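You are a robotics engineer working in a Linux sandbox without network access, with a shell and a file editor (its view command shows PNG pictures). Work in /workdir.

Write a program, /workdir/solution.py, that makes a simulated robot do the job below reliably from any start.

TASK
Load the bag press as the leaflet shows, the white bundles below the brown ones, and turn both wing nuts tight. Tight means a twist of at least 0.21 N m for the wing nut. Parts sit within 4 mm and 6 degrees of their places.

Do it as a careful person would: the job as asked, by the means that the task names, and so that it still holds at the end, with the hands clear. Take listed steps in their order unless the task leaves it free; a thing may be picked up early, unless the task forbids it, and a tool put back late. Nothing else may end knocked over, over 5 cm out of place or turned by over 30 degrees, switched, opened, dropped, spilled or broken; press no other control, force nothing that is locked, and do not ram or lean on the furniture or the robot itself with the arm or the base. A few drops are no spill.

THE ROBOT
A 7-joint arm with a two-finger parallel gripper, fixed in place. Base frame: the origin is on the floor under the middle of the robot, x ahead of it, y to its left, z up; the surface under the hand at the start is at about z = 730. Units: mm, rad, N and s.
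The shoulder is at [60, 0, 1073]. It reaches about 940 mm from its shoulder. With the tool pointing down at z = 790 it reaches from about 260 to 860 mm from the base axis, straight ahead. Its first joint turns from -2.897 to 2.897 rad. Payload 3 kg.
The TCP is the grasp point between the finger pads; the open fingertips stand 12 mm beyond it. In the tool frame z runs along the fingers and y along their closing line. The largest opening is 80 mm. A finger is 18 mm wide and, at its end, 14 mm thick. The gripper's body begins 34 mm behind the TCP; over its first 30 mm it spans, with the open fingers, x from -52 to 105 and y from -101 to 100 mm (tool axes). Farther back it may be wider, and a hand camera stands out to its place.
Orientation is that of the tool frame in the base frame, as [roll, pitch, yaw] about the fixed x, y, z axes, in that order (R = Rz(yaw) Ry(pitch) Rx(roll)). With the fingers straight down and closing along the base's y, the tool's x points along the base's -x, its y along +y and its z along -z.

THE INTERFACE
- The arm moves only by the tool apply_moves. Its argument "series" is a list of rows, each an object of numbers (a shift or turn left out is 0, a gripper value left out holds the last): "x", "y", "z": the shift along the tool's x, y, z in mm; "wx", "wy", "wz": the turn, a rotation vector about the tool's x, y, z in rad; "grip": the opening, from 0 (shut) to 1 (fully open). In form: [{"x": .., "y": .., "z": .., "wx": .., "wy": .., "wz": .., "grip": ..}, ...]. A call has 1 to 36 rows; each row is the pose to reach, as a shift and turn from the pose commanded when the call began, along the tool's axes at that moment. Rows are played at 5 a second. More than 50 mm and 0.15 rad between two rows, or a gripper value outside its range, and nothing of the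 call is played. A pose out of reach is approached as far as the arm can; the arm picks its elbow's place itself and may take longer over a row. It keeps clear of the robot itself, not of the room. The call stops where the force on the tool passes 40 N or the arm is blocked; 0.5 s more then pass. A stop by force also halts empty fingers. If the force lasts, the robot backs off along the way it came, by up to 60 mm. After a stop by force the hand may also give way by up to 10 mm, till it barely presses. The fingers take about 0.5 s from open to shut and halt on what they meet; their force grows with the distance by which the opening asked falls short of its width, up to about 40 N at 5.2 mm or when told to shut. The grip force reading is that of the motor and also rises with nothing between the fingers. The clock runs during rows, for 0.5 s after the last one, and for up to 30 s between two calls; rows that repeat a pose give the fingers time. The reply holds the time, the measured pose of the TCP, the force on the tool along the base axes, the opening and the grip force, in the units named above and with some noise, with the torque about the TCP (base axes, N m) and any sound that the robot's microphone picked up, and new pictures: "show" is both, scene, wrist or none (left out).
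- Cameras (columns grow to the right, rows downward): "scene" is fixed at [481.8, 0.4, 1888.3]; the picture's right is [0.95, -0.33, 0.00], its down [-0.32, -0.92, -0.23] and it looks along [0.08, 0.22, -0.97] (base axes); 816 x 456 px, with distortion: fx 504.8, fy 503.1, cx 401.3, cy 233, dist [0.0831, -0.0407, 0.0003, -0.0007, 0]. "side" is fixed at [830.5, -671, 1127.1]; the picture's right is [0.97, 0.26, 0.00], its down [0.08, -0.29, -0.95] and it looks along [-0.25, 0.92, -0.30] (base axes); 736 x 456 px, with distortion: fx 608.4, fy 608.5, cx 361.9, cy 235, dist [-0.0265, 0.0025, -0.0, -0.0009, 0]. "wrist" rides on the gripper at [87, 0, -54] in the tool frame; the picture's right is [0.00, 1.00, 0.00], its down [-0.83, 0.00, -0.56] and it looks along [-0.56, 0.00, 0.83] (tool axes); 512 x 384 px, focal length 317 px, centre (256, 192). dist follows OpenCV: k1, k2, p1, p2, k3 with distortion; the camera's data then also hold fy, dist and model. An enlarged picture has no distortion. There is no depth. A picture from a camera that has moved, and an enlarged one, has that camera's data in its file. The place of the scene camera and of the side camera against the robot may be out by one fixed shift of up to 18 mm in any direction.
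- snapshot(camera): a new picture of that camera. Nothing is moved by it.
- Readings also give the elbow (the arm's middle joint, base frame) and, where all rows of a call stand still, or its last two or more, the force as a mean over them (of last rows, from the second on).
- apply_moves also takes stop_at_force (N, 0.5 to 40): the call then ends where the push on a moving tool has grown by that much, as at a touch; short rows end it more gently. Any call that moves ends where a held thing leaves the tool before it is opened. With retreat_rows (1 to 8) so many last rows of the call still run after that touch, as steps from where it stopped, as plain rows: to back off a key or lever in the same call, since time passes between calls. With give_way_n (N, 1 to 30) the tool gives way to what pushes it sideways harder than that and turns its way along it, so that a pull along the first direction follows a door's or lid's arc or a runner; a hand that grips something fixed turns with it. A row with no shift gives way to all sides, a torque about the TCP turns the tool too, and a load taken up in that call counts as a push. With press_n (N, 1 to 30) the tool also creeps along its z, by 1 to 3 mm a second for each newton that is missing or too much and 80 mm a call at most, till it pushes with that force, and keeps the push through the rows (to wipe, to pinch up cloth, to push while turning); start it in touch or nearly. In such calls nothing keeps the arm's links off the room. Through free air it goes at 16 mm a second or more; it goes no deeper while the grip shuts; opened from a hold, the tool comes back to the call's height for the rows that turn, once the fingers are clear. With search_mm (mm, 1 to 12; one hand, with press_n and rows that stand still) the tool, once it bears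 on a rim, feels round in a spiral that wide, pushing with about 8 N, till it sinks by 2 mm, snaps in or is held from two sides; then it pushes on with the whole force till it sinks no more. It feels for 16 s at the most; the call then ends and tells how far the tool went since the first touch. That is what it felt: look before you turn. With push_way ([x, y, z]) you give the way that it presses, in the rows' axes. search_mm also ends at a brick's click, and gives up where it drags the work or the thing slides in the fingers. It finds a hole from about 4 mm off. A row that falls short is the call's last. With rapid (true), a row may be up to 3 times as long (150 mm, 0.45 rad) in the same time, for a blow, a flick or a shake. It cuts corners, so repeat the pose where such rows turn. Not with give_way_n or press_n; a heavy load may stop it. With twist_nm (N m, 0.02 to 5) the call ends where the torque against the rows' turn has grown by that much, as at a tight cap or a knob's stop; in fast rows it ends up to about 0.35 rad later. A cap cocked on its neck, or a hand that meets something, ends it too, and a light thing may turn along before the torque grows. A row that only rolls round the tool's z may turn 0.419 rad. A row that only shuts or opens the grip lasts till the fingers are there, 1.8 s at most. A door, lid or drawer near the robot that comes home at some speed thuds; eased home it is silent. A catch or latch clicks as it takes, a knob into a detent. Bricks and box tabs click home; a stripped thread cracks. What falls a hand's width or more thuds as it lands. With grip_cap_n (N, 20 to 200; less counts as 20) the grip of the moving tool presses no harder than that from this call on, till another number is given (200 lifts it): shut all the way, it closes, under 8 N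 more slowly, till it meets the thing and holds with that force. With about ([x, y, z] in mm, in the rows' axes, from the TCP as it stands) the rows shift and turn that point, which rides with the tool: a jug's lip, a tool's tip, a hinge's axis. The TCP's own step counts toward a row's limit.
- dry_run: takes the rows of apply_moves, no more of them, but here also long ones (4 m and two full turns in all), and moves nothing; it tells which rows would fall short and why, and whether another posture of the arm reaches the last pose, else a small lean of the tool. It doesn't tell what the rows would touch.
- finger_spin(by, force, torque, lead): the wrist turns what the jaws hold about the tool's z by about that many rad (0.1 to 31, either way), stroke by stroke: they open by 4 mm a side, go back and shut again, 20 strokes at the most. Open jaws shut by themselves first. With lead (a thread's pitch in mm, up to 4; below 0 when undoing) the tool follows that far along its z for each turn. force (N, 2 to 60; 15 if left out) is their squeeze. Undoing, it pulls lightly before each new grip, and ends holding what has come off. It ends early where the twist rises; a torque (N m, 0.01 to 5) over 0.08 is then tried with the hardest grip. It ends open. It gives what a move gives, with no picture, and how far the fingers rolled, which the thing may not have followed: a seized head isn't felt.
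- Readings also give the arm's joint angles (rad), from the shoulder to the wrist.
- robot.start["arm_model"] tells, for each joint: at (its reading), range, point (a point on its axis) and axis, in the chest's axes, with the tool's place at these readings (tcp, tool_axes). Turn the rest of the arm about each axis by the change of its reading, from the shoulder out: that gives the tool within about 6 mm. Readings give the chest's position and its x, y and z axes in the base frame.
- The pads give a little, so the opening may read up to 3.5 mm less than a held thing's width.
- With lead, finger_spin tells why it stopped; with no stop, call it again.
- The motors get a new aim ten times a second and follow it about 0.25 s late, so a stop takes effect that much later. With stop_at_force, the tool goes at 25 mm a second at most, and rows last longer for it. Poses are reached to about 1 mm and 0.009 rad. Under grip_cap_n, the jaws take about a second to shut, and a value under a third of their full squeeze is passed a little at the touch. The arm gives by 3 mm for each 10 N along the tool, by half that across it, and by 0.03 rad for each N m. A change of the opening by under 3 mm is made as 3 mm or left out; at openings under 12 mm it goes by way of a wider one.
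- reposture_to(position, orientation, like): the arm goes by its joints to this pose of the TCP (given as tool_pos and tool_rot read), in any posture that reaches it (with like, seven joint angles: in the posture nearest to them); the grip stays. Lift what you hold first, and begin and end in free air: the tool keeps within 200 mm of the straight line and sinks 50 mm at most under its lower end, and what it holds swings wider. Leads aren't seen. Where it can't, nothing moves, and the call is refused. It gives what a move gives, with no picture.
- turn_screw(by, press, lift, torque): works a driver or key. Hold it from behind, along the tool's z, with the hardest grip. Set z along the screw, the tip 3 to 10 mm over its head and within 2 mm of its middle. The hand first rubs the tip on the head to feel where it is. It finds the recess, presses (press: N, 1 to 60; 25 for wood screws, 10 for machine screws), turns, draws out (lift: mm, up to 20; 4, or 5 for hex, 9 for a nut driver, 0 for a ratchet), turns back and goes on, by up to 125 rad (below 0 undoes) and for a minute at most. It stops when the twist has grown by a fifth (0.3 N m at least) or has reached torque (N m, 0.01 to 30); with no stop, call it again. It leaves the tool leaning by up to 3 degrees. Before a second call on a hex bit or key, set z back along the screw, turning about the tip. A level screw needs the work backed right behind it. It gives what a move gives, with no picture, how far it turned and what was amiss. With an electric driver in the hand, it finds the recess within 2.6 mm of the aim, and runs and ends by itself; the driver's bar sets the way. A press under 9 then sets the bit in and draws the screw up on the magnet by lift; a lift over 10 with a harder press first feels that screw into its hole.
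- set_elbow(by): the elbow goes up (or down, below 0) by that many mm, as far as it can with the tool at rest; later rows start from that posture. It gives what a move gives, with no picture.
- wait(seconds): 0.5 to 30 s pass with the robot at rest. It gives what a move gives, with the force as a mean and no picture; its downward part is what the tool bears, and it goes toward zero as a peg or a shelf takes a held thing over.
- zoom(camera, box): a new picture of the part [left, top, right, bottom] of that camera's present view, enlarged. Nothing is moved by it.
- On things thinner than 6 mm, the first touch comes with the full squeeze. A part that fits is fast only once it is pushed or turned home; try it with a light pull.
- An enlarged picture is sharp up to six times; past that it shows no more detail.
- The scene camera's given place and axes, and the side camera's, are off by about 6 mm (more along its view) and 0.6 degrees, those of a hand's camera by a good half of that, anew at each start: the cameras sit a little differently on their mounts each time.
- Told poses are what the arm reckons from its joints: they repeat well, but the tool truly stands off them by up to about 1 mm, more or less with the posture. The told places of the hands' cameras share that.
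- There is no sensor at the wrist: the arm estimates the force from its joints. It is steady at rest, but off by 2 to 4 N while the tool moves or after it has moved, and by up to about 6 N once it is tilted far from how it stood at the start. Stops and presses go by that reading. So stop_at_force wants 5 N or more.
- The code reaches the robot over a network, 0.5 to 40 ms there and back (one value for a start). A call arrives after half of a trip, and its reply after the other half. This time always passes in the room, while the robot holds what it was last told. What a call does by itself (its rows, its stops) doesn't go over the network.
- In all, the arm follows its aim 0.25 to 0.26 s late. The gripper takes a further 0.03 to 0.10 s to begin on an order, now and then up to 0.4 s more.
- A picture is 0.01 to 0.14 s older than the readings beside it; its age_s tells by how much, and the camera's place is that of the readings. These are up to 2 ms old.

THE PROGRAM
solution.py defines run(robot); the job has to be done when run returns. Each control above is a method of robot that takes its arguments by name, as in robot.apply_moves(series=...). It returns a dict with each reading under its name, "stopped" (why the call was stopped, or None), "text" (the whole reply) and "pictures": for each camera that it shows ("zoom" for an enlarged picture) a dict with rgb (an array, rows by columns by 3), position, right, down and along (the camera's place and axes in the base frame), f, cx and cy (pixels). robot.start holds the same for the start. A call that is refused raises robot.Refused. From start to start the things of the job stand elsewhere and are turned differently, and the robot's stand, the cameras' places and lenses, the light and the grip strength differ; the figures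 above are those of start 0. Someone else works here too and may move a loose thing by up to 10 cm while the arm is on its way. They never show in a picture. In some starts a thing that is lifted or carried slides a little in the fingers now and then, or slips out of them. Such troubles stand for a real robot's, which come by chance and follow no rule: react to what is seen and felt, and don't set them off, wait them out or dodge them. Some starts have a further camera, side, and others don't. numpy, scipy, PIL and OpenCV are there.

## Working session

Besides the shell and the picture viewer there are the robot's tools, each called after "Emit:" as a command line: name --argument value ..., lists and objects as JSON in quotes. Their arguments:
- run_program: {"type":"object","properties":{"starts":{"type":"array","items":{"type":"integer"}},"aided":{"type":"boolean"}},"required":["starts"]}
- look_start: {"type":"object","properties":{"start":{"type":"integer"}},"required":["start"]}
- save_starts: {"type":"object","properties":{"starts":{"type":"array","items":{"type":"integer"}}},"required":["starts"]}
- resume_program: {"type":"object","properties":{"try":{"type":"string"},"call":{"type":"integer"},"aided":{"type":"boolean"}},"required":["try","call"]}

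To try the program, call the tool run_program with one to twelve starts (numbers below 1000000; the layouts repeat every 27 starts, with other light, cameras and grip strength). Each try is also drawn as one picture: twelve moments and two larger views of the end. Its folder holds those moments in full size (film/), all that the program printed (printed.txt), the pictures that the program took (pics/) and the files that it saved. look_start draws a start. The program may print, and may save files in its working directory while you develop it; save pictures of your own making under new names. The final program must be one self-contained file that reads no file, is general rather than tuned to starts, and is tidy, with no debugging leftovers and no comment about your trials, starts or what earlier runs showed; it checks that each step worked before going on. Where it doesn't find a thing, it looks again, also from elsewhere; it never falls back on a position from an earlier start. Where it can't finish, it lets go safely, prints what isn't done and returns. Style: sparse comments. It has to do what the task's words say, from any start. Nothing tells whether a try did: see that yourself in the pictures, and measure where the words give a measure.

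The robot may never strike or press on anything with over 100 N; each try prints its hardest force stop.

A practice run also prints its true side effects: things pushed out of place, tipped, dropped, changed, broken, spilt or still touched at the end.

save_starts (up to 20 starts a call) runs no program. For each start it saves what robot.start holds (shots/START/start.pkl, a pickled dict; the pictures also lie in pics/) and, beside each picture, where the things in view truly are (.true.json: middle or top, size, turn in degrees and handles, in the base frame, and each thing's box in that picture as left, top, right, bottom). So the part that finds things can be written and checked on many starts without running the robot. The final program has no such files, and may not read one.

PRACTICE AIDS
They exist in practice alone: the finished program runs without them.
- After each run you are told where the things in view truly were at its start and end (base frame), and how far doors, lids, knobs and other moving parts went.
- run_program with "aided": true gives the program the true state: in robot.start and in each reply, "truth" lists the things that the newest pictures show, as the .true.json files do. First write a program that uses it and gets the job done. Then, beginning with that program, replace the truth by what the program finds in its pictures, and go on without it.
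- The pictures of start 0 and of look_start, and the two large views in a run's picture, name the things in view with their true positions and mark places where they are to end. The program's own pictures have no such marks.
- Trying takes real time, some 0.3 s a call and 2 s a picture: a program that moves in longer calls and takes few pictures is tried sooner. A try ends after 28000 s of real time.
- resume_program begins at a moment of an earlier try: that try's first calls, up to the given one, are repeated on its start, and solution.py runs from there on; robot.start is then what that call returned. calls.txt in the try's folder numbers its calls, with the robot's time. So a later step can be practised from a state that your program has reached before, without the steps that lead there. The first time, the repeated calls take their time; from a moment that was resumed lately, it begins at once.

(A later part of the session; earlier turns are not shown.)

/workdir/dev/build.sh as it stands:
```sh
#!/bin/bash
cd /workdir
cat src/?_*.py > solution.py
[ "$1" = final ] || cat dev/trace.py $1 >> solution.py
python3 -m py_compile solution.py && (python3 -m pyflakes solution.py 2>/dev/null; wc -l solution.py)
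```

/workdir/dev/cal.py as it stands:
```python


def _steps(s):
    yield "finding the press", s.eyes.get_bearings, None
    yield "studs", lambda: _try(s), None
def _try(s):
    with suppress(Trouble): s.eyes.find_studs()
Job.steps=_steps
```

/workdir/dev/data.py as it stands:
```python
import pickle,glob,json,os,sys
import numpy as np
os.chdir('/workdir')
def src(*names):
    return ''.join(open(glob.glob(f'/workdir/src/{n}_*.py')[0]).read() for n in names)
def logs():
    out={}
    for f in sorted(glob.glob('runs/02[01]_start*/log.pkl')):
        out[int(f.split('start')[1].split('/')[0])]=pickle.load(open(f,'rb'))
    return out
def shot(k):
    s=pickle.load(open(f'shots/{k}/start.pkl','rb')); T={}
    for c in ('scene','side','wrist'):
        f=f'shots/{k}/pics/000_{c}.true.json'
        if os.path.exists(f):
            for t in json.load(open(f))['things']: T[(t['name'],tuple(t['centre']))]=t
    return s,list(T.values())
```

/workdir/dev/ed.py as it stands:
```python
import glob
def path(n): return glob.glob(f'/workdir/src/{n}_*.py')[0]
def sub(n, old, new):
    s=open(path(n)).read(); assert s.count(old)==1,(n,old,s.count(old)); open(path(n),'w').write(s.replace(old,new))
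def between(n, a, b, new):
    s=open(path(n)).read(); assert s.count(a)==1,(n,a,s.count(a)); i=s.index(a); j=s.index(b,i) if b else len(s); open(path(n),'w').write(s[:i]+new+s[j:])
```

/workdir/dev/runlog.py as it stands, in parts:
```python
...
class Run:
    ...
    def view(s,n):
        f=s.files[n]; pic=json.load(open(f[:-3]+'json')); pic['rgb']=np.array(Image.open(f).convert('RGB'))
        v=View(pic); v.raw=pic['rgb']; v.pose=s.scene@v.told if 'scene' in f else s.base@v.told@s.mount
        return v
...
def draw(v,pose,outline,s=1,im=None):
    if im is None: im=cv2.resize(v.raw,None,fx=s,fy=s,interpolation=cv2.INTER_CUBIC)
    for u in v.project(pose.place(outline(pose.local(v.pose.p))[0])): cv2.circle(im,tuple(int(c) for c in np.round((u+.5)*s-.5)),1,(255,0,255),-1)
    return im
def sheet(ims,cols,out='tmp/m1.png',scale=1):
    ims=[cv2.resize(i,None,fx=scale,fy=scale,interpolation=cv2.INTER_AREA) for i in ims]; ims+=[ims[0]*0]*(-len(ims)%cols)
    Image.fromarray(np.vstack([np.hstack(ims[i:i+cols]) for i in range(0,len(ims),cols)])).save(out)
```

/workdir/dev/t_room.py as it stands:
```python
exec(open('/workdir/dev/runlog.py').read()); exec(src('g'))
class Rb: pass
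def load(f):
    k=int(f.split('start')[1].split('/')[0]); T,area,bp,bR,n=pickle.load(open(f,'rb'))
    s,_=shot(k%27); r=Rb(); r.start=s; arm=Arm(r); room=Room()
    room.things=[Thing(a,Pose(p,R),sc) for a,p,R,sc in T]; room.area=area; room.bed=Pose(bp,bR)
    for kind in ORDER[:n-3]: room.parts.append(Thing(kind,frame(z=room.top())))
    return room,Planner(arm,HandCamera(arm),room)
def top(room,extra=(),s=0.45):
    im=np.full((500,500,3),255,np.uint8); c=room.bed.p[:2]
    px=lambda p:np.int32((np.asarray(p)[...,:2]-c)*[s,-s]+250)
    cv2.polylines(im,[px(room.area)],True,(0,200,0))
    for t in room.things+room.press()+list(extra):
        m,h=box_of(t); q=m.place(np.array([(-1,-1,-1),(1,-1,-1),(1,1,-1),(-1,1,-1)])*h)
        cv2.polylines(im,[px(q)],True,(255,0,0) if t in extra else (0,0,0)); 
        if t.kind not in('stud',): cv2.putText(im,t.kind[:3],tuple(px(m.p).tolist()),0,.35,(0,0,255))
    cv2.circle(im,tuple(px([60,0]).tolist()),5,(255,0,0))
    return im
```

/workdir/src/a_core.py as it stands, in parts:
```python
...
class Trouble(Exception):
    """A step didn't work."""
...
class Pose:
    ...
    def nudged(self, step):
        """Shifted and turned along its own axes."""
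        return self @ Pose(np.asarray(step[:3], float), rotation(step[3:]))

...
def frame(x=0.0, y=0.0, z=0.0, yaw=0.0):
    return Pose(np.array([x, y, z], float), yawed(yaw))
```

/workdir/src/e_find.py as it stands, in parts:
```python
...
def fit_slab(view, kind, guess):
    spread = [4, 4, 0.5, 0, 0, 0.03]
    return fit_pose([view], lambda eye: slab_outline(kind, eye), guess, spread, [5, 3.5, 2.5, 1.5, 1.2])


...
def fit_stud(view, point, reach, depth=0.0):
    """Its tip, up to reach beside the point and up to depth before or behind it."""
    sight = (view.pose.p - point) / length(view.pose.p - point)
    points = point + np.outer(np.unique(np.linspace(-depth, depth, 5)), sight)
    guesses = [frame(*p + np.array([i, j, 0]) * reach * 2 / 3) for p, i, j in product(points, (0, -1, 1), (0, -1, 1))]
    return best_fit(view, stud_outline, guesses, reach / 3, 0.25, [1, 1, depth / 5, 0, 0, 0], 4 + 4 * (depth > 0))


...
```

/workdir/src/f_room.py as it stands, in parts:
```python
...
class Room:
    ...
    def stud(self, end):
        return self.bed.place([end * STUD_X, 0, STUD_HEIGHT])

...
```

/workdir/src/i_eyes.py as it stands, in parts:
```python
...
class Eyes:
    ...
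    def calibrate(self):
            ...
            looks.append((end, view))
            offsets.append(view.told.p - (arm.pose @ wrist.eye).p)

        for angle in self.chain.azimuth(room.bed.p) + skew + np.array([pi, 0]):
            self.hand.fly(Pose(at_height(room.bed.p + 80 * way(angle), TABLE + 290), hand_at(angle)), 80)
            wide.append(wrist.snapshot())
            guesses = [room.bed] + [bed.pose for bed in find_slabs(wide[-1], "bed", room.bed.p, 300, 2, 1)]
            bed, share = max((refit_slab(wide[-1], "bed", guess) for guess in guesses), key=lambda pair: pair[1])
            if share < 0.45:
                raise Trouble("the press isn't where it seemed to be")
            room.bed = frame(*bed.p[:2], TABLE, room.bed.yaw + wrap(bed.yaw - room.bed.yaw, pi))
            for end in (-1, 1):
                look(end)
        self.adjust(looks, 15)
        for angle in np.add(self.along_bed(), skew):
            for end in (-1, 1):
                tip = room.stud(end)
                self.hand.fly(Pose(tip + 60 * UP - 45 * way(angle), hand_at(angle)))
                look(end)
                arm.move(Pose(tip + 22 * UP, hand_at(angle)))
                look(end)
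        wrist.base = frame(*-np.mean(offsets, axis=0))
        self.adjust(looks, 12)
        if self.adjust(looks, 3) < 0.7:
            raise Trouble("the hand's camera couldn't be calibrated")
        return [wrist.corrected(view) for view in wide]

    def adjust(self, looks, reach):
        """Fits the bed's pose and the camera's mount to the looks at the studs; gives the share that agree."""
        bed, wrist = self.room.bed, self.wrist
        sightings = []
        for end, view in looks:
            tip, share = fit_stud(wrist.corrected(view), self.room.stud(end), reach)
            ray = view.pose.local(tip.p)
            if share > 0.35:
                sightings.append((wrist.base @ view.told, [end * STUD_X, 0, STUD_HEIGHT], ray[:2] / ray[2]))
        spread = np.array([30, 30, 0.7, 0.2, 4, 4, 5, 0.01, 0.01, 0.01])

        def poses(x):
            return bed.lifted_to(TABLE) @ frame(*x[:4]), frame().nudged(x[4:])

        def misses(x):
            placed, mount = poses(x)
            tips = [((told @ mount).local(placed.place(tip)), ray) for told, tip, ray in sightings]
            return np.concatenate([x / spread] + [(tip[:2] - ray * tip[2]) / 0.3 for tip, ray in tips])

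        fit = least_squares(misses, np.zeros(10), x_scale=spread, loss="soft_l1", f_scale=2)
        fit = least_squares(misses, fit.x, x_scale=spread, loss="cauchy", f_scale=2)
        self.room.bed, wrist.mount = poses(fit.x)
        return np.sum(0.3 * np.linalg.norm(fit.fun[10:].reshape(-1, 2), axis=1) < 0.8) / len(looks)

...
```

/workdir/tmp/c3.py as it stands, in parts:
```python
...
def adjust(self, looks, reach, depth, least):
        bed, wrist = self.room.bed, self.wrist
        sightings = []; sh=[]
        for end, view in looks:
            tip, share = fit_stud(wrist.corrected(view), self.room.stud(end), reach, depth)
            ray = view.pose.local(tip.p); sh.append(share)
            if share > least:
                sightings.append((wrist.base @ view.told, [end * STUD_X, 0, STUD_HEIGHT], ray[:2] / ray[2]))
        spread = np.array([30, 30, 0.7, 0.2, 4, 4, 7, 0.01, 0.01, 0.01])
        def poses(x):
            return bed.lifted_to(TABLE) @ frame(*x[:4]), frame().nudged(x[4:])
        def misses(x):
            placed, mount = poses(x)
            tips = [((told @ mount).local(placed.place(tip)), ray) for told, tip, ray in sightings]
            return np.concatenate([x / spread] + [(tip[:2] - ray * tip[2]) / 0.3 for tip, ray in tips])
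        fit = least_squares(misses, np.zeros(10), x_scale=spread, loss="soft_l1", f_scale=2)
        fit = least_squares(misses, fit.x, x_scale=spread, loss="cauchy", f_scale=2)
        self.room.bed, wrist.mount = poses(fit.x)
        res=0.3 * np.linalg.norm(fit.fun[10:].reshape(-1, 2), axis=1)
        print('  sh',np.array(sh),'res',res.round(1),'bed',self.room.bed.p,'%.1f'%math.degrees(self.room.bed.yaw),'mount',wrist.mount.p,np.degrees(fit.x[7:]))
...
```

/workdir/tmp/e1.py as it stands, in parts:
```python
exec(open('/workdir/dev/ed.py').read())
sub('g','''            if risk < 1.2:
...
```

```bash
cd /workdir; cat > tmp/c5.py <<'E'
exec(open('dev/runlog.py').read())
r=Run('048_start1042')
b=frame(414.88,333.56,730.08,radians(143.5)); m=frame().nudged([-0.26,-1.21,16.1,*np.radians([0.22,0.01,-0.49])])
ns=[n for n,f in r.files.items() if 'wrist' in f][:4]
ims=[]
for n in ns:
    v=r.view(n); v.pose=r.base@v.told@m
    p,s=fit_slab(v,'bed',b); print(n,p.p-b.p,s,v.focal,v.middle,v.told.p)
    ims.append(draw(v,b,partial(slab_outline,'bed'),1.5))
sheet(ims,2)
E
python3 tmp/c5.py
```

```text
9 [ 1.2   0.83 -0.01] 0.5526134077547231 [317.2 317.2] [255.5 191.5] [ 297.   220.5 1073.7]
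14 [ 0.39  1.15 -0.03] 0.5508801573324031 [317.2 317.2] [255.5 191.5] [ 542.3  446.2 1074.6]
49 [ 0.51  1.34 -0.  ] 0.5573739207216295 [317.2 317.2] [255.5 191.5] [ 350.5  182.  1073.7]
54 [ 0.88  0.63 -0.04] 0.5627475812655649 [317.2 317.2] [255.5 191.5] [ 488.9  483.7 1073.5]
```

View /workdir/tmp/m1.png

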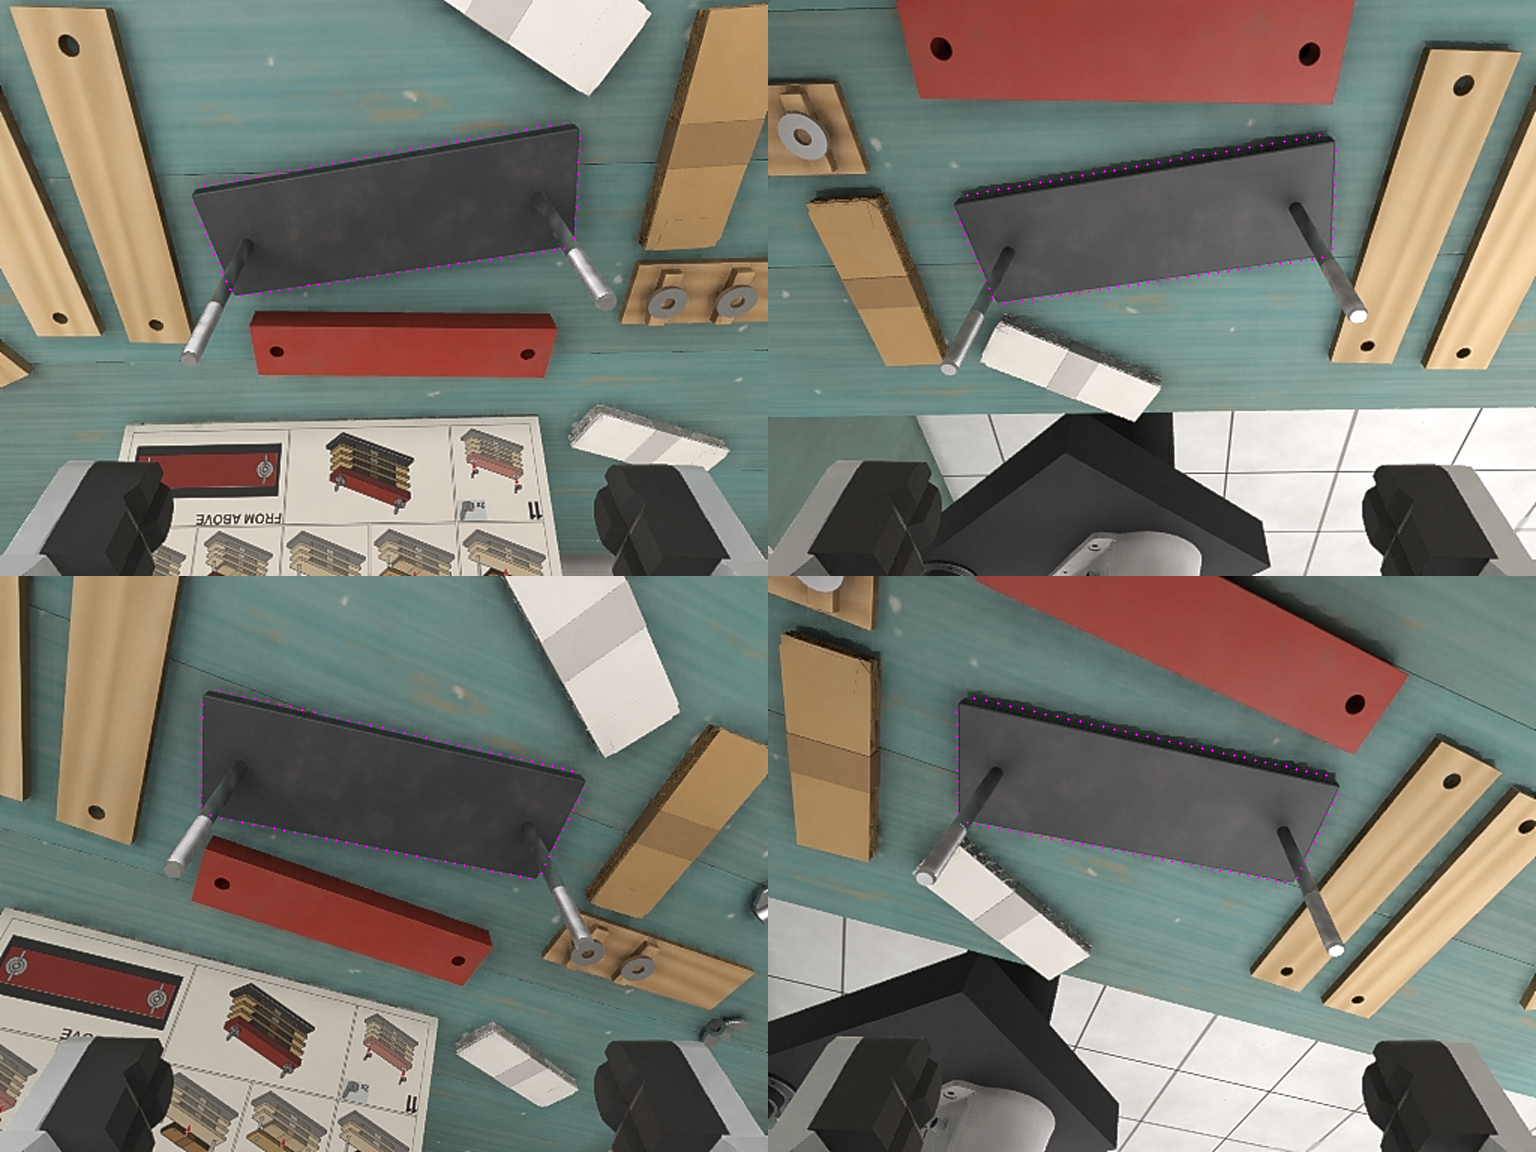

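```bash
cd /workdir; cat > tmp/e.py <<'E'
exec(open('dev/ed.py').read())
sub('e','np.unique(np.linspace(-depth, depth, 5))','np.unique(np.linspace(-depth, depth, 7))')
sub('i','''            if share < 0.45:
                raise Trouble("the press isn't where it seemed to be")''','''            if share < 0.35:
                raise Trouble("the press isn't where it seemed to be")''')
sub('i','''        self.adjust(looks, 15)
''','''        self.adjust(looks, 16, 21)
        self.adjust(looks, 12, 12)
''')
sub('i','''        self.adjust(looks, 12)
        if self.adjust(looks, 3) < 0.7:''','''        self.adjust(looks, 12, 15)
        self.adjust(looks, 6, 6)
        if self.adjust(looks, 3, 0) < 0.7:''')
sub('i','def adjust(self, looks, reach):','def adjust(self, looks, reach, depth):')
sub('i','self.room.stud(end), reach)','self.room.stud(end), reach, depth)')
sub('i','''            if share > 0.35:
                sightings''','''            if share > 0.52:
                sightings''')
sub('i','[30, 30, 0.7, 0.2, 4, 4, 5, 0.01, 0.01, 0.01]','[30, 30, 0.7, 0.2, 4, 4, 8, 0.01, 0.01, 0.01]')
E
python3 tmp/e.py; dev/build.sh dev/cal.py; dev/lg 047_start1037 . 200 | sed -n '1,400p' | grep -n -E '!!|fallen|move_slab|after_fall|lay_slab' | head -50
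```

```text
2376 solution.py
10:> lay_slab #38
14:> move_slab white bundle<839.0 231.5 730.0 92.0>0.59 G<838.6 211.5 749.3 h92.0/0.0>68 #43
23:!! move_slab the white bundle slipped out
34:> lay_slab #64
35:> after_fall #64
36:> clear_fallen white bundle [839.0, 231.8, 730.0] #64
37:> fallen_slab white bundle [839.0, 231.8, 730.0] #64
38:. find_fallen white bundle<840.3 217.5 726.7 -87.6/0.4/-4.6>0.88 white bundle<955.7 84.3 782.9 -28.4/45.2/-1.5>0.83 white bundle<890.2 197.6 793.6 -3.9/58.0/-5.5>0.77 white bundle<890.9 142.9 796.5 -9
39:< fallen_slab white bundle<952.7 80.1 784.0 -27.2/53.9/-5.0>0.78
42:!! pull_down the fingers found nothing to press on
53:> lay_slab #92
54:> after_fall #92
55:> clear_fallen white bundle [839.0, 231.8, 730.0] #92
56:> fallen_slab white bundle [839.0, 231.8, 730.0] #92
57:. find_fallen white bundle<956.4 87.4 783.1 -24.1/45.4/1.3>0.84 white bundle<839.8 217.6 726.7 92.1/0.1/6.7>0.84 white bundle<892.3 142.7 794.0 -8.8/57.9/-9.6>0.74 white bundle<991.8 265.4 758.8 9.6/0
58:< fallen_slab white bundle<955.0 87.0 784.2 -14.0/53.5/5.7>0.81
61:!! pull_down the fingers found nothing to press on
72:> lay_slab #118
73:> after_fall #118
74:> clear_fallen white bundle [839.0, 231.8, 730.0] #118
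75:> fallen_slab white bundle [839.0, 231.8, 730.0] #118
76:. find_fallen white bundle<840.6 217.4 726.6 92.0/0.3/5.3>0.87 white bundle<890.7 197.5 793.2 -4.3/58.1/-5.9>0.79 white bundle<913.6 100.0 793.8 -24.5/51.8/-1.9>0.70 white bundle<891.3 140.4 796.3 -4.
77:< fallen_slab white bundle<890.9 201.2 795.4 -5.9/59.3/-7.3>0.64
80:!! pull_down the fingers found nothing to press on
91:> lay_slab #145
92:> after_fall #145
93:> clear_fallen white bundle [839.0, 231.8, 730.0] #145
94:> fallen_slab white bundle [839.0, 231.8, 730.0] #145
95:. find_fallen white bundle<840.9 217.3 726.0 92.0/0.2/3.7>0.88 white bundle<890.6 194.8 794.3 -4.9/58.1/-6.4>0.74 white bundle<955.8 84.1 782.9 -28.4/44.6/-1.0>0.71 white bundle<890.9 142.9 797.6 -9.1
96:< fallen_slab white bundle<952.7 80.0 784.2 -27.0/53.7/-4.8>0.78
99:!! pull_down the fingers found nothing to press on
110:> lay_slab #171
111:> after_fall #171
112:> clear_fallen white bundle [839.0, 231.8, 730.0] #171
113:> fallen_slab white bundle [839.0, 231.8, 730.0] #171
114:. find_fallen white bundle<840.7 217.7 726.0 92.0/0.3/3.1>0.89 white bundle<955.7 84.4 782.6 -28.5/45.3/-1.6>0.81 white bundle<890.3 198.1 793.6 -3.6/58.2/-5.3>0.76 white bundle<891.2 143.1 796.3 -8.9
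115:< fallen_slab white bundle<954.4 80.9 782.0 -28.5/53.3/-5.7>0.65
118:!! pull_down the fingers found nothing to press on
129:> lay_slab #198
130:> after_fall #198
131:> clear_fallen white bundle [839.0, 231.8, 730.0] #198
132:> fallen_slab white bundle [839.0, 231.8, 730.0] #198
133:. find_fallen white bundle<840.2 217.6 726.4 91.9/0.2/5.1>0.85 white bundle<956.8 87.7 783.0 -24.3/45.4/1.2>0.83 white bundle<890.3 197.7 793.5 -4.6/58.3/-6.2>0.78 white bundle<891.5 142.9 795.5 -9.1/
134:< fallen_slab white bundle<956.6 91.1 784.3 -22.5/53.8/-1.2>0.80
137:!! pull_down the fingers found nothing to press on
148:> lay_slab #224
149:> after_fall #224
150:> clear_fallen white bundle [839.0, 231.8, 730.0] #224
151:> fallen_slab white bundle [839.0, 231.8, 730.0] #224
152:. find_fallen white bundle<840.6 217.6 726.1 92.0/0.4/3.7>0.89 white bundle<955.9 84.5 782.5 -28.7/45.4/-1.8>0.83 white bundle<889.9 198.1 794.5 -0.4/58.4/-2.6>0.76 white bundle<912.3 100.5 795.6 -24.
```

Emit:
run_program --starts '[1042,1000,1020,1023,1003,1052]' --aided true

```text
start 1042: the program ran to its end; ended at 95 s after 51 calls; force stops 0; side effects: none; picture: runs/049_start1042/film.png
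truly, at the start (base frame, mm): press bed middle [415.0, 333.0, 801.0], turned -37.0 degrees; white bag bundle middle [415.0, 709.0, 738.0], turned 113.0 degrees; press board middle [545.0, 186.0, 735.0], turned 42.0 degrees; white bag bundle middle [259.0, 282.0, 738.0], turned 104.0 degrees; press board middle [597.0, 120.0, 735.0], turned 44.0 degrees; brown bag bundle middle [225.0, 451.0, 738.0], turned 47.0 degrees; press board middle [743.0, 71.0, 735.0], turned 70.0 degrees; brown bag bundle middle [24.0, 656.0, 738.0], turned -111.0 degrees; press beam middle [494.0, 426.0, 741.0], turned -47.0 degrees; washer middle [272.0, 583.0, 748.0], turned -45.0 degrees; washer middle [311.0, 545.0, 748.0], turned -45.0 degrees; wing nut middle [154.0, 564.0, 739.0], turned -162.0 degrees; wing nut middle [199.0, 730.0, 739.0], turned 120.0 degrees; washer rest middle [258.0, 598.0, 738.0], turned -45.0 degrees
truly, at the end (base frame, mm): press bed middle [415.0, 333.0, 801.0], turned -37.0 degrees; white bag bundle middle [415.0, 709.0, 738.0], turned 113.0 degrees; press board middle [545.0, 186.0, 735.0], turned 42.0 degrees; white bag bundle middle [259.0, 282.0, 738.0], turned 104.0 degrees; press board middle [597.0, 120.0, 735.0], turned 44.0 degrees; brown bag bundle middle [225.0, 451.0, 738.0], turned 47.0 degrees; press board middle [743.0, 71.0, 735.0], turned 70.0 degrees; brown bag bundle middle [24.0, 656.0, 738.0], turned -111.0 degrees; press beam middle [494.0, 426.0, 741.0], turned -47.0 degrees; washer middle [272.0, 583.0, 748.0], turned -45.0 degrees; washer middle [311.0, 545.0, 748.0], turned -45.0 degrees; wing nut middle [154.0, 564.0, 739.0], turned -162.0 degrees; wing nut middle [199.0, 730.0, 739.0], turned 120.0 degrees
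calls 50 troubles:

start 1000: the program ran to its end; ended at 90 s after 49 calls; force stops 0; side effects: none; picture: runs/049_start1000/film.png
truly, at the start (base frame, mm): press bed middle [725.0, -12.0, 801.0], turned -90.0 degrees; white bag bundle middle [663.0, 278.0, 738.0], turned -3.0 degrees; press board middle [682.0, -206.0, 735.0], turned -4.0 degrees; white bag bundle middle [562.0, -59.0, 738.0], turned -77.0 degrees; press board middle [733.0, -314.0, 735.0], turned 2.0 degrees; brown bag bundle middle [657.0, 188.0, 738.0], turned 2.0 degrees; press board middle [670.0, -470.0, 735.0], turned -19.0 degrees; brown bag bundle middle [624.0, 374.0, 738.0], turned 9.0 degrees; press beam middle [888.0, -7.0, 741.0], turned -64.0 degrees; washer middle [820.0, 255.0, 748.0], turned -81.0 degrees; washer middle [829.0, 201.0, 748.0], turned -81.0 degrees; wing nut middle [576.0, 505.0, 739.0], turned -51.0 degrees; wing nut middle [670.0, 507.0, 739.0], turned -16.0 degrees
truly, at the end (base frame, mm): press bed middle [725.0, -12.0, 801.0], turned -90.0 degrees; white bag bundle middle [663.0, 278.0, 738.0], turned -3.0 degrees; press board middle [682.0, -206.0, 735.0], turned -4.0 degrees; white bag bundle middle [562.0, -59.0, 738.0], turned -77.0 degrees; press board middle [733.0, -314.0, 735.0], turned 2.0 degrees; brown bag bundle middle [657.0, 188.0, 738.0], turned 2.0 degrees; press board middle [670.0, -470.0, 735.0], turned -19.0 degrees; brown bag bundle middle [624.0, 374.0, 738.0], turned 9.0 degrees; press beam middle [888.0, -7.0, 741.0], turned -64.0 degrees; washer middle [820.0, 255.0, 748.0], turned -81.0 degrees; washer middle [829.0, 201.0, 748.0], turned -81.0 degrees; wing nut middle [576.0, 505.0, 739.0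], turned -51.0 degrees; wing nut middle [670.0, 507.0, 739.0], turned -16.0 degrees
calls 48 troubles:

start 1020: the program ran to its end; ended at 87 s after 48 calls; force stops 0; side effects: none; picture: runs/049_start1020/film.png
truly, at the start (base frame, mm): press bed middle [418.0, 404.0, 801.0], turned -41.0 degrees; white bag bundle middle [145.0, 527.0, 738.0], turned 28.0 degrees; press board middle [561.0, 278.0, 735.0], turned 47.0 degrees; white bag bundle middle [385.0, 189.0, 738.0], turned 128.0 degrees; press board middle [599.0, 144.0, 735.0], turned 43.0 degrees; brown bag bundle middle [248.0, 373.0, 738.0], turned -7.0 degrees; press board middle [748.0, 80.0, 735.0], turned 59.0 degrees; brown bag bundle middle [55.0, 789.0, 738.0], turned -20.0 degrees; press beam middle [502.0, 512.0, 741.0], turned -55.0 degrees; washer middle [268.0, 638.0, 748.0], turned -43.0 degrees; washer middle [308.0, 600.0, 748.0], turned -43.0 degrees; wing nut middle [201.0, 814.0, 739.0], turned -138.0 degrees; wing nut middle [380.0, 676.0, 739.0], turned 50.0 degrees
truly, at the end (base frame, mm): press bed middle [418.0, 404.0, 801.0], turned -41.0 degrees; white bag bundle middle [145.0, 527.0, 738.0], turned 28.0 degrees; press board middle [561.0, 278.0, 735.0], turned 47.0 degrees; white bag bundle middle [385.0, 189.0, 738.0], turned 128.0 degrees; press board middle [599.0, 144.0, 735.0], turned 43.0 degrees; brown bag bundle middle [248.0, 373.0, 738.0], turned -7.0 degrees; press board middle [748.0, 80.0, 735.0], turned 59.0 degrees; brown bag bundle middle [55.0, 789.0, 738.0], turned -20.0 degrees; press beam middle [502.0, 512.0, 741.0], turned -55.0 degrees; washer middle [268.0, 638.0, 748.0], turned -43.0 degrees; washer middle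 [308.0, 600.0, 748.0], turned -43.0 degrees; wing nut middle [201.0, 814.0, 739.0], turned -138.0 degrees; wing nut middle [380.0, 676.0, 739.0], turned 50.0 degrees
calls 47 troubles:

start 1023: the program ran to its end; ended at 97 s after 52 calls; force stops 0; side effects: none; picture: runs/049_start1023/film.png
truly, at the start (base frame, mm): press bed middle [552.0, 347.0, 801.0], turned -41.0 degrees; white bag bundle middle [289.0, 520.0, 738.0], turned -27.0 degrees; press board middle [693.0, 196.0, 735.0], turned -141.0 degrees; white bag bundle middle [460.0, 247.0, 738.0], turned -74.0 degrees; press board middle [746.0, 124.0, 735.0], turned 45.0 degrees; brown bag bundle middle [366.0, 726.0, 738.0], turned 140.0 degrees; press board middle [820.0, 0.0, 735.0], turned -151.0 degrees; brown bag bundle middle [192.0, 697.0, 738.0], turned -116.0 degrees; press beam middle [626.0, 433.0, 741.0], turned -46.0 degrees; washer middle [406.0, 557.0, 748.0], turned -49.0 degrees; washer middle [442.0, 516.0, 748.0], turned -49.0 degrees; wing nut middle [546.0, 641.0, 739.0], turned -90.0 degrees; wing nut middle [659.0, 528.0, 739.0], turned 172.0 degrees; washer rest middle [392.0, 572.0, 738.0], turned -49.0 degrees
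truly, at the end (base frame, mm): press bed middle [552.0, 347.0, 801.0], turned -41.0 degrees; white bag bundle middle [289.0, 520.0, 738.0], turned -27.0 degrees; press board middle [693.0, 196.0, 735.0], turned -141.0 degrees; white bag bundle middle [460.0, 247.0, 738.0], turned -74.0 degrees; press board middle [746.0, 124.0, 735.0], turned 45.0 degrees; brown bag bundle middle [366.0, 726.0, 738.0], turned 140.0 degrees; press board middle [820.0, 0.0, 735.0], turned -151.0 degrees; brown bag bundle middle [192.0, 697.0, 738.0], turned -116.0 degrees; press beam middle [626.0, 433.0, 741.0], turned -46.0 degrees; washer middle [406.0, 557.0, 748.0], turned -49.0 degrees; washer middle [442.0, 516.0, 748.0], turned -49.0 degrees; wing nut middle [546.0, 641.0, 739.0], turned -90.0 degrees; wing nut middle [659.0, 528.0, 739.0], turned 172.0 degrees
calls 51 troubles:

start 1003: the program ran to its end; ended at 94 s after 51 calls; force stops 0; side effects: none; picture: runs/049_start1003/film.png
truly, at the start (base frame, mm): press bed middle [371.0, 371.0, 801.0], turned -45.0 degrees; white bag bundle middle [96.0, 529.0, 738.0], turned 51.0 degrees; press board middle [464.0, 191.0, 735.0], turned 45.0 degrees; white bag bundle middle [326.0, 237.0, 738.0], turned -79.0 degrees; press board middle [595.0, 179.0, 735.0], turned 40.0 degrees; brown bag bundle middle [185.0, 452.0, 738.0], turned 48.0 degrees; press board middle [638.0, 69.0, 735.0], turned -135.0 degrees; brown bag bundle middle [-49.0, 607.0, 738.0], turned -24.0 degrees; press beam middle [446.0, 575.0, 741.0], turned 128.0 degrees; washer middle [210.0, 631.0, 748.0], turned -49.0 degrees; washer middle [246.0, 589.0, 748.0], turned -49.0 degrees; wing nut middle [295.0, 745.0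, 739.0], turned -12.0 degrees; wing nut middle [374.0, 507.0, 739.0], turned 158.0 degrees; washer rest middle [196.0, 646.0, 738.0], turned -49.0 degrees
truly, at the end (base frame, mm): press bed middle [371.0, 371.0, 801.0], turned -45.0 degrees; white bag bundle middle [96.0, 529.0, 738.0], turned 51.0 degrees; press board middle [464.0, 191.0, 735.0], turned 45.0 degrees; white bag bundle middle [326.0, 237.0, 738.0], turned -79.0 degrees; press board middle [595.0, 179.0, 735.0], turned 40.0 degrees; brown bag bundle middle [185.0, 452.0, 738.0], turned 48.0 degrees; press board middle [638.0, 69.0, 735.0], turned -135.0 degrees; brown bag bundle middle [-49.0, 607.0, 738.0], turned -24.0 degrees; press beam middle [446.0, 575.0, 741.0], turned 128.0 degrees; washer middle [210.0, 631.0, 748.0], turned -49.0 degrees; washer middle [246.0, 589.0, 748.0], turned -49.0 degrees; wing nut middle [295.0, 745.0, 739.0], turned -12.0 degrees; wing nut middle [374.0, 507.0, 739.0], turned 158.0 degrees
calls 50 troubles:

start 1052: the program ran to its end; ended at 93 s after 48 calls; force stops 0; side effects: none; picture: runs/049_start1052/film.png
truly, at the start (base frame, mm): press bed middle [455.0, 450.0, 801.0], turned 140.0 degrees; white bag bundle middle [182.0, 609.0, 738.0], turned 47.0 degrees; press board middle [551.0, 283.0, 735.0], turned 44.0 degrees; white bag bundle middle [340.0, 368.0, 738.0], turned -65.0 degrees; press board middle [644.0, 263.0, 735.0], turned 46.0 degrees; brown bag bundle middle [229.0, 498.0, 738.0], turned 47.0 degrees; press board middle [699.0, 112.0, 735.0], turned 60.0 degrees; brown bag bundle middle [63.0, 670.0, 738.0], turned 79.0 degrees; press beam middle [537.0, 543.0, 741.0], turned -39.0 degrees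; washer middle [329.0, 662.0, 748.0], turned -56.0 degrees; washer middle [360.0, 616.0, 748.0], turned -56.0 degrees; wing nut middle [493.0, 767.0, 739.0], turned -27.0 degrees; wing nut middle [182.0, 777.0, 739.0], turned -61.0 degrees
truly, at the end (base frame, mm): press bed middle [455.0, 450.0, 801.0], turned 140.0 degrees; white bag bundle middle [182.0, 609.0, 738.0], turned 47.0 degrees; press board middle [551.0, 283.0, 735.0], turned 44.0 degrees; white bag bundle middle [340.0, 368.0, 738.0], turned -65.0 degrees; press board middle [644.0, 263.0, 735.0], turned 46.0 degrees; brown bag bundle middle [229.0, 498.0, 738.0], turned 47.0 degrees; press board middle [699.0, 112.0, 735.0], turned 60.0 degrees; brown bag bundle middle [63.0, 670.0, 738.0], turned 79.0 degrees; press beam middle [537.0, 543.0, 741.0], turned -39.0 degrees; washer middle [329.0, 662.0, 748.0], turned -56.0 degrees; washer middle [360.0, 616.0, 748.0], turned -56.0 degrees; wing nut middle [493.0, 767.0, 739.0], turned -27.0 degrees; wing nut middle [182.0, 777.0, 739.0], turned -61.0 degrees
calls 47 troubles:
```

```bash
cd /workdir; for r in runs/049_*; do n=$(basename $r); echo "$n $(dev/lg $n '^= adjust' 250 | awk '{for(i=1;i<=NF;i++) if($i=="->") printf "%s ", $(i+1)}') $(dev/lg $n '^= adjust' 250 | tail -1 | sed 's/.*-> [0-9.]* //') $(dev/lg $n 'fit_stud|find_studs' | tr '\n' ' ')"; done; diff -r src tmp/src_047 | head -60
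```

```text
049_start1000 1.00 1.00 1.00 1.00 1.00  <725.1 -11.7 730.0 89.8> <0.4 -0.4 7.5 0.4/-0.3/0.1> <0.1 -0.7 0.0 0.0> . fit_stud 0.85 . fit_stud 0.82 = find_studs <725.1 -11.7 730.0 89.8> 
049_start1003 1.00 1.00 1.00 1.00 1.00  <371.4 370.6 730.0 134.9> <-0.1 0.7 8.1 -0.3/0.1/0.1> <-0.8 -0.3 -0.1 0.0> . fit_stud 0.82 . fit_stud 0.78 = find_studs <371.2 371.0 730.0 134.9> 
049_start1020 1.00 1.00 0.83 0.83 0.83  <419.0 403.9 730.1 139.0> <-0.3 -3.2 8.6 -0.3/-0.1/-0.3> <-0.2 1.0 -0.0 0.0> . fit_stud 0.79 . fit_stud 0.84 = find_studs <419.1 403.7 730.1 139.1> 
049_start1023 1.00 1.00 1.00 1.00 1.00  <552.0 347.2 730.1 139.1> <1.9 -2.2 5.9 -0.1/-0.0/0.4> <0.0 -0.7 -0.1 0.0> . fit_stud 0.91 . fit_stud 0.92 = find_studs <551.9 347.1 730.1 139.0> 
049_start1042 0.50 1.00 1.00 1.00 1.00  <414.9 333.5 730.1 143.5> <-0.3 -1.0 16.1 -0.5/0.0/0.3> <-0.2 0.7 -0.2 0.0> . fit_stud 0.95 . fit_stud 0.92 = find_studs <415.1 333.5 730.1 143.5> 
049_start1052 1.00 1.00 1.00 1.00 1.00  <455.4 449.7 730.1 140.2> <2.4 -1.2 6.2 0.2/-0.1/-0.0> <0.8 -0.3 0.4 0.0> . fit_stud 0.93 . fit_stud 0.90 = find_studs <455.6 449.9 730.1 140.2> 
diff -r src/e_find.py tmp/src_047/e_find.py
216,221c216,218
< def fit_stud(view, point, reach, depth=0.0):
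<     """Its tip, up to reach beside the point and up to depth before or behind it."""
<     sight = (view.pose.p - point) / length(view.pose.p - point)
<     points = point + np.outer(np.unique(np.linspace(-depth, depth, 7)), sight)
<     guesses = [frame(*p + np.array([i, j, 0]) * reach * 2 / 3) for p, i, j in product(points, (0, -1, 1), (0, -1, 1))]
<     return best_fit(view, stud_outline, guesses, reach / 3, 0.25, [1, 1, depth / 5, 0, 0, 0], 4 + 4 * (depth > 0))
---
> def fit_stud(view, point, reach):
>     guesses = [frame(*point + np.array([i, j, 0]) * reach * 2 / 3) for i, j in product((0, -1, 1), repeat=2)]
>     return best_fit(view, stud_outline, guesses, reach / 3, 0.25, [1, 1, 0, 0, 0, 0], 4)
diff -r src/i_eyes.py tmp/src_047/i_eyes.py
142c142
<             if share < 0.35:
---
>             if share < 0.45:
147,148c147
<         self.adjust(looks, 16, 21)
<         self.adjust(looks, 12, 12)
---
>         self.adjust(looks, 15)
157,159c156,157
<         self.adjust(looks, 12, 15)
<         self.adjust(looks, 6, 6)
<         if self.adjust(looks, 3, 0) < 0.7:
---
>         self.adjust(looks, 12)
>         if self.adjust(looks, 3) < 0.7:
163c161
<     def adjust(self, looks, reach, depth):
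---
>     def adjust(self, looks, reach):
168c166
<             tip, share = fit_stud(wrist.corrected(view), self.room.stud(end), reach, depth)
---
>             tip, share = fit_stud(wrist.corrected(view), self.room.stud(end), reach)
170c168
<             if share > 0.52:
---
>             if share > 0.35:
172c170
<         spread = np.array([30, 30, 0.7, 0.2, 4, 4, 8, 0.01, 0.01, 0.01])
---
>         spread = np.array([30, 30, 0.7, 0.2, 4, 4, 5, 0.01, 0.01, 0.01])
```

```bash
cd /workdir; dev/lg 047_start1037 . 200 | sed -n '1,34p'; cat tmp/t10.py; cat tmp/t12.py
```

```text
> get_bearings #0
= read_scene . leaflet<924.3 24.7 730.0 -87.5>0.98 bed<665.8 -39.2 730.0 84.7>0.98 board<696.6 -270.5 730.0 -0.2>0.95 white bundle<545.2 21.8 730.0 77.7>0.96 board<656.4 -352.5 730.0 0.5>0.94 board<63
= adjust [[-1 .] [1 .] [-1 .] [1 .]] 15 -> 1.00 <676.4 -28.4 730.1 84.2> <2.5 -1.2 2.1 -0.0/0.2/0.1> <0.0 0.0 0.0 0.0>
= adjust [[-1 .] [1 .] [-1 .] [1 .] +8] 12 -> 1.00 <675.6 -27.8 730.1 84.4> <2.0 -1.3 1.9 -0.2/0.3/0.0> <-0.8 0.7 -0.4 0.0>
= adjust [[-1 .] [1 .] [-1 .] [1 .] +8] 3 -> 1.00 <675.6 -27.8 730.1 84.4> <2.0 -1.3 1.9 -0.2/0.3/0.1> <-0.8 0.7 -0.4 0.0>
= slabs_in . [675.6, -27.8, 730.1] -> [board<705.2 -258.7 730.0 -0.7>0.95 beam<803.4 -62.0 730.0 87.3>0.88 white bundle<554.9 33.3 730.0 76.5>0.76 white bundle<839.4 230.2 730.0 90.7>0.72 +1]
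= slabs_in . [675.6, -27.8, 730.1] -> [white bundle<556.5 33.4 730.0 77.3>0.81 beam<803.4 -62.1 730.0 87.2>0.92 rest<614.6 235.6 730.0 11.0>0.84]
= register . [[[665.8, -39.2, 730.0] [675.6, -27.8, 730.1]] [[696.6, -270.5, 730.0] [705.2, -258.7, 730.0]] [[793.6, -72.6, 730.0] [803.4, -62.0, 730.0]] [[545.2, 21.8, 730.0] [554.9, 33.3, 730.0]] +4
= read_scene . leaflet<934.3 56.7 730.0 -87.5>0.99 board<705.1 -259.5 730.0 -0.5>0.95 white bundle<555.3 34.2 730.0 76.3>0.93 board<664.7 -341.4 730.0 0.2>0.94 brown bundle<601.3 230.8 730.0 11.9>0.85
> lay_slab #38
> measure_slab white bundle<839.7 232.0 730.0 90.8>0.70 #38
= slabs_in . [839.7, 232.0, 730.0] -> [white bundle<839.0 231.5 730.0 92.0>0.59 rest<752.6 258.6 730.0 92.5>0.77]
< measure_slab white bundle<839.0 231.5 730.0 92.0>0.59
> move_slab white bundle<839.0 231.5 730.0 92.0>0.59 G<838.6 211.5 749.3 h92.0/0.0>68 #43
> pick white bundle<839.0 231.5 730.0 92.0>0.59 G<838.6 211.5 749.3 h92.0/0.0>68 #43
= settle <838.6 211.5 791.3 h92.0/0.0> <838.4 210.9 791.4 h92.1/-0.2>
> check white bundle<839.0 231.5 730.0 92.0>0.59 #51
fit <1.1 -2.0 -0.1 -0.0> 0.71
> take white bundle<838.9 232.6 730.0 92.0>0.59 G<838.6 211.5 749.3 h92.0/0.0>68 #52
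= lower 749.26 8 -> True <838.5 211.9 749.7 h92.1/-0.2> F [-2.0, 0.1, 0.6] T -0.12 op 67.90 
= grip 0 -> 47.80 <838.7 211.8 750.8 h92.1/0.1> F [-2.7, -0.3, 3.9] T -0.07 op 47.80 
STOP #55 stopped in row 4: the held thing left the tool; the commanded pose is now the measured one
!! move_slab the white bundle slipped out
> recover #55
= grip 80 -> 79.90 <838.1 210.9 924.8 h92.2/-0.1> F [-1.2, 0.6, 1.2] T -0.08 op 79.90 
> slab_laid #57
. fit_stud 0.80
= stud_tip -1 1.47 -> [664.7, -136.3, 872.1]
. fit_stud 0.85
= stud_tip 1 1.47 -> [686.0, 79.6, 872.1]
= find_studs <675.3 -28.4 730.1 84.4>
= top_slab white bundle -> white bundle<658.5 -53.4 744.1 84.6>0.00
< slab_laid False
> lay_slab #64
exec(open('/workdir/dev/t_room.py').read())
N={'press bed':'bed','white bag bundle':'white bundle','brown bag bundle':'brown bundle','press board':'board','press beam':'beam','washer rest':'rest'}
def layout(k):
    s,T=shot(k); r=Rb(); r.start=s; arm=Arm(r); room=Room(); seen=[]
    for t in T:
        if t['name'] in N and all(length(np.array(t['centre'])-p)>5 for p in seen):
            seen.append(np.array(t['centre'])); th=Thing(N[t['name']],frame(*t['centre'][:2],730,radians(t['yaw'])),1)
            if th.kind=='bed': room.bed=th.pose
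            else: room.things.append(th)
    v=View(s['pictures']['scene']); room.things+=find_leaflet(v,v.on_level(v.middle,730))
    return room,Planner(arm,HandCamera(arm),room)
if __name__=='__main__':
  for k in range(27):
    room,plan=layout(k); slabs=room.of(*ORDER); rest=room.of('leaflet','rest'); res={}
    for n in (0,2,4,7):
        room.parts=room.parts[:3]
        for kind in ORDER[:n]: room.parts.append(Thing(kind,frame(z=room.top())))
        for s in slabs:
            room.things=rest+[s]
            res.setdefault(id(s),[s.kind+' r%d '%plan.chain.radius(s.pose.p)]).append('P' if plan.slab_grasp(s,s) else 'a' if plan.awkward_grasp(s,s) else '-')
    print(k,len(room.of('leaflet')),*[''.join(v)+';' for v in res.values() if v[-1]!='P'])
exec(open('/workdir/tmp/t10.py').read().split("if __name__")[0])
import time
for k in range(27):
    room,plan=layout(k); slabs=room.of(*ORDER); rest=room.of('leaflet','rest'); al=list(room.things)
    for s in slabs:
        if not plan.far_out(s): continue
        out=[]; t=time.time()
        for n in (0,7):
            room.parts=room.parts[:3]
            for kind in ORDER[:n]: room.parts.append(Thing(kind,frame(z=room.top())))
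            room.things=rest+[s] if n else al
            g=plan.awkward_grasp(s,s)
            out.append('P' if plan.slab_grasp(s,s) else 'x%d lean%d p%d op%d'%(s.pose.local(g.tool.p)[0],round(math.degrees(math.asin(g.tool.R[2,1]))),round(math.degrees(g.pitch)),g.opening) if g else '-')
        print(k,s.kind,'r%d'%plan.chain.radius(s.pose.p),'gap%d'%clearance(s.pose.place(skin_of(s.kind)),room.press()),out,'%.1fs'%(time.time()-t))
```

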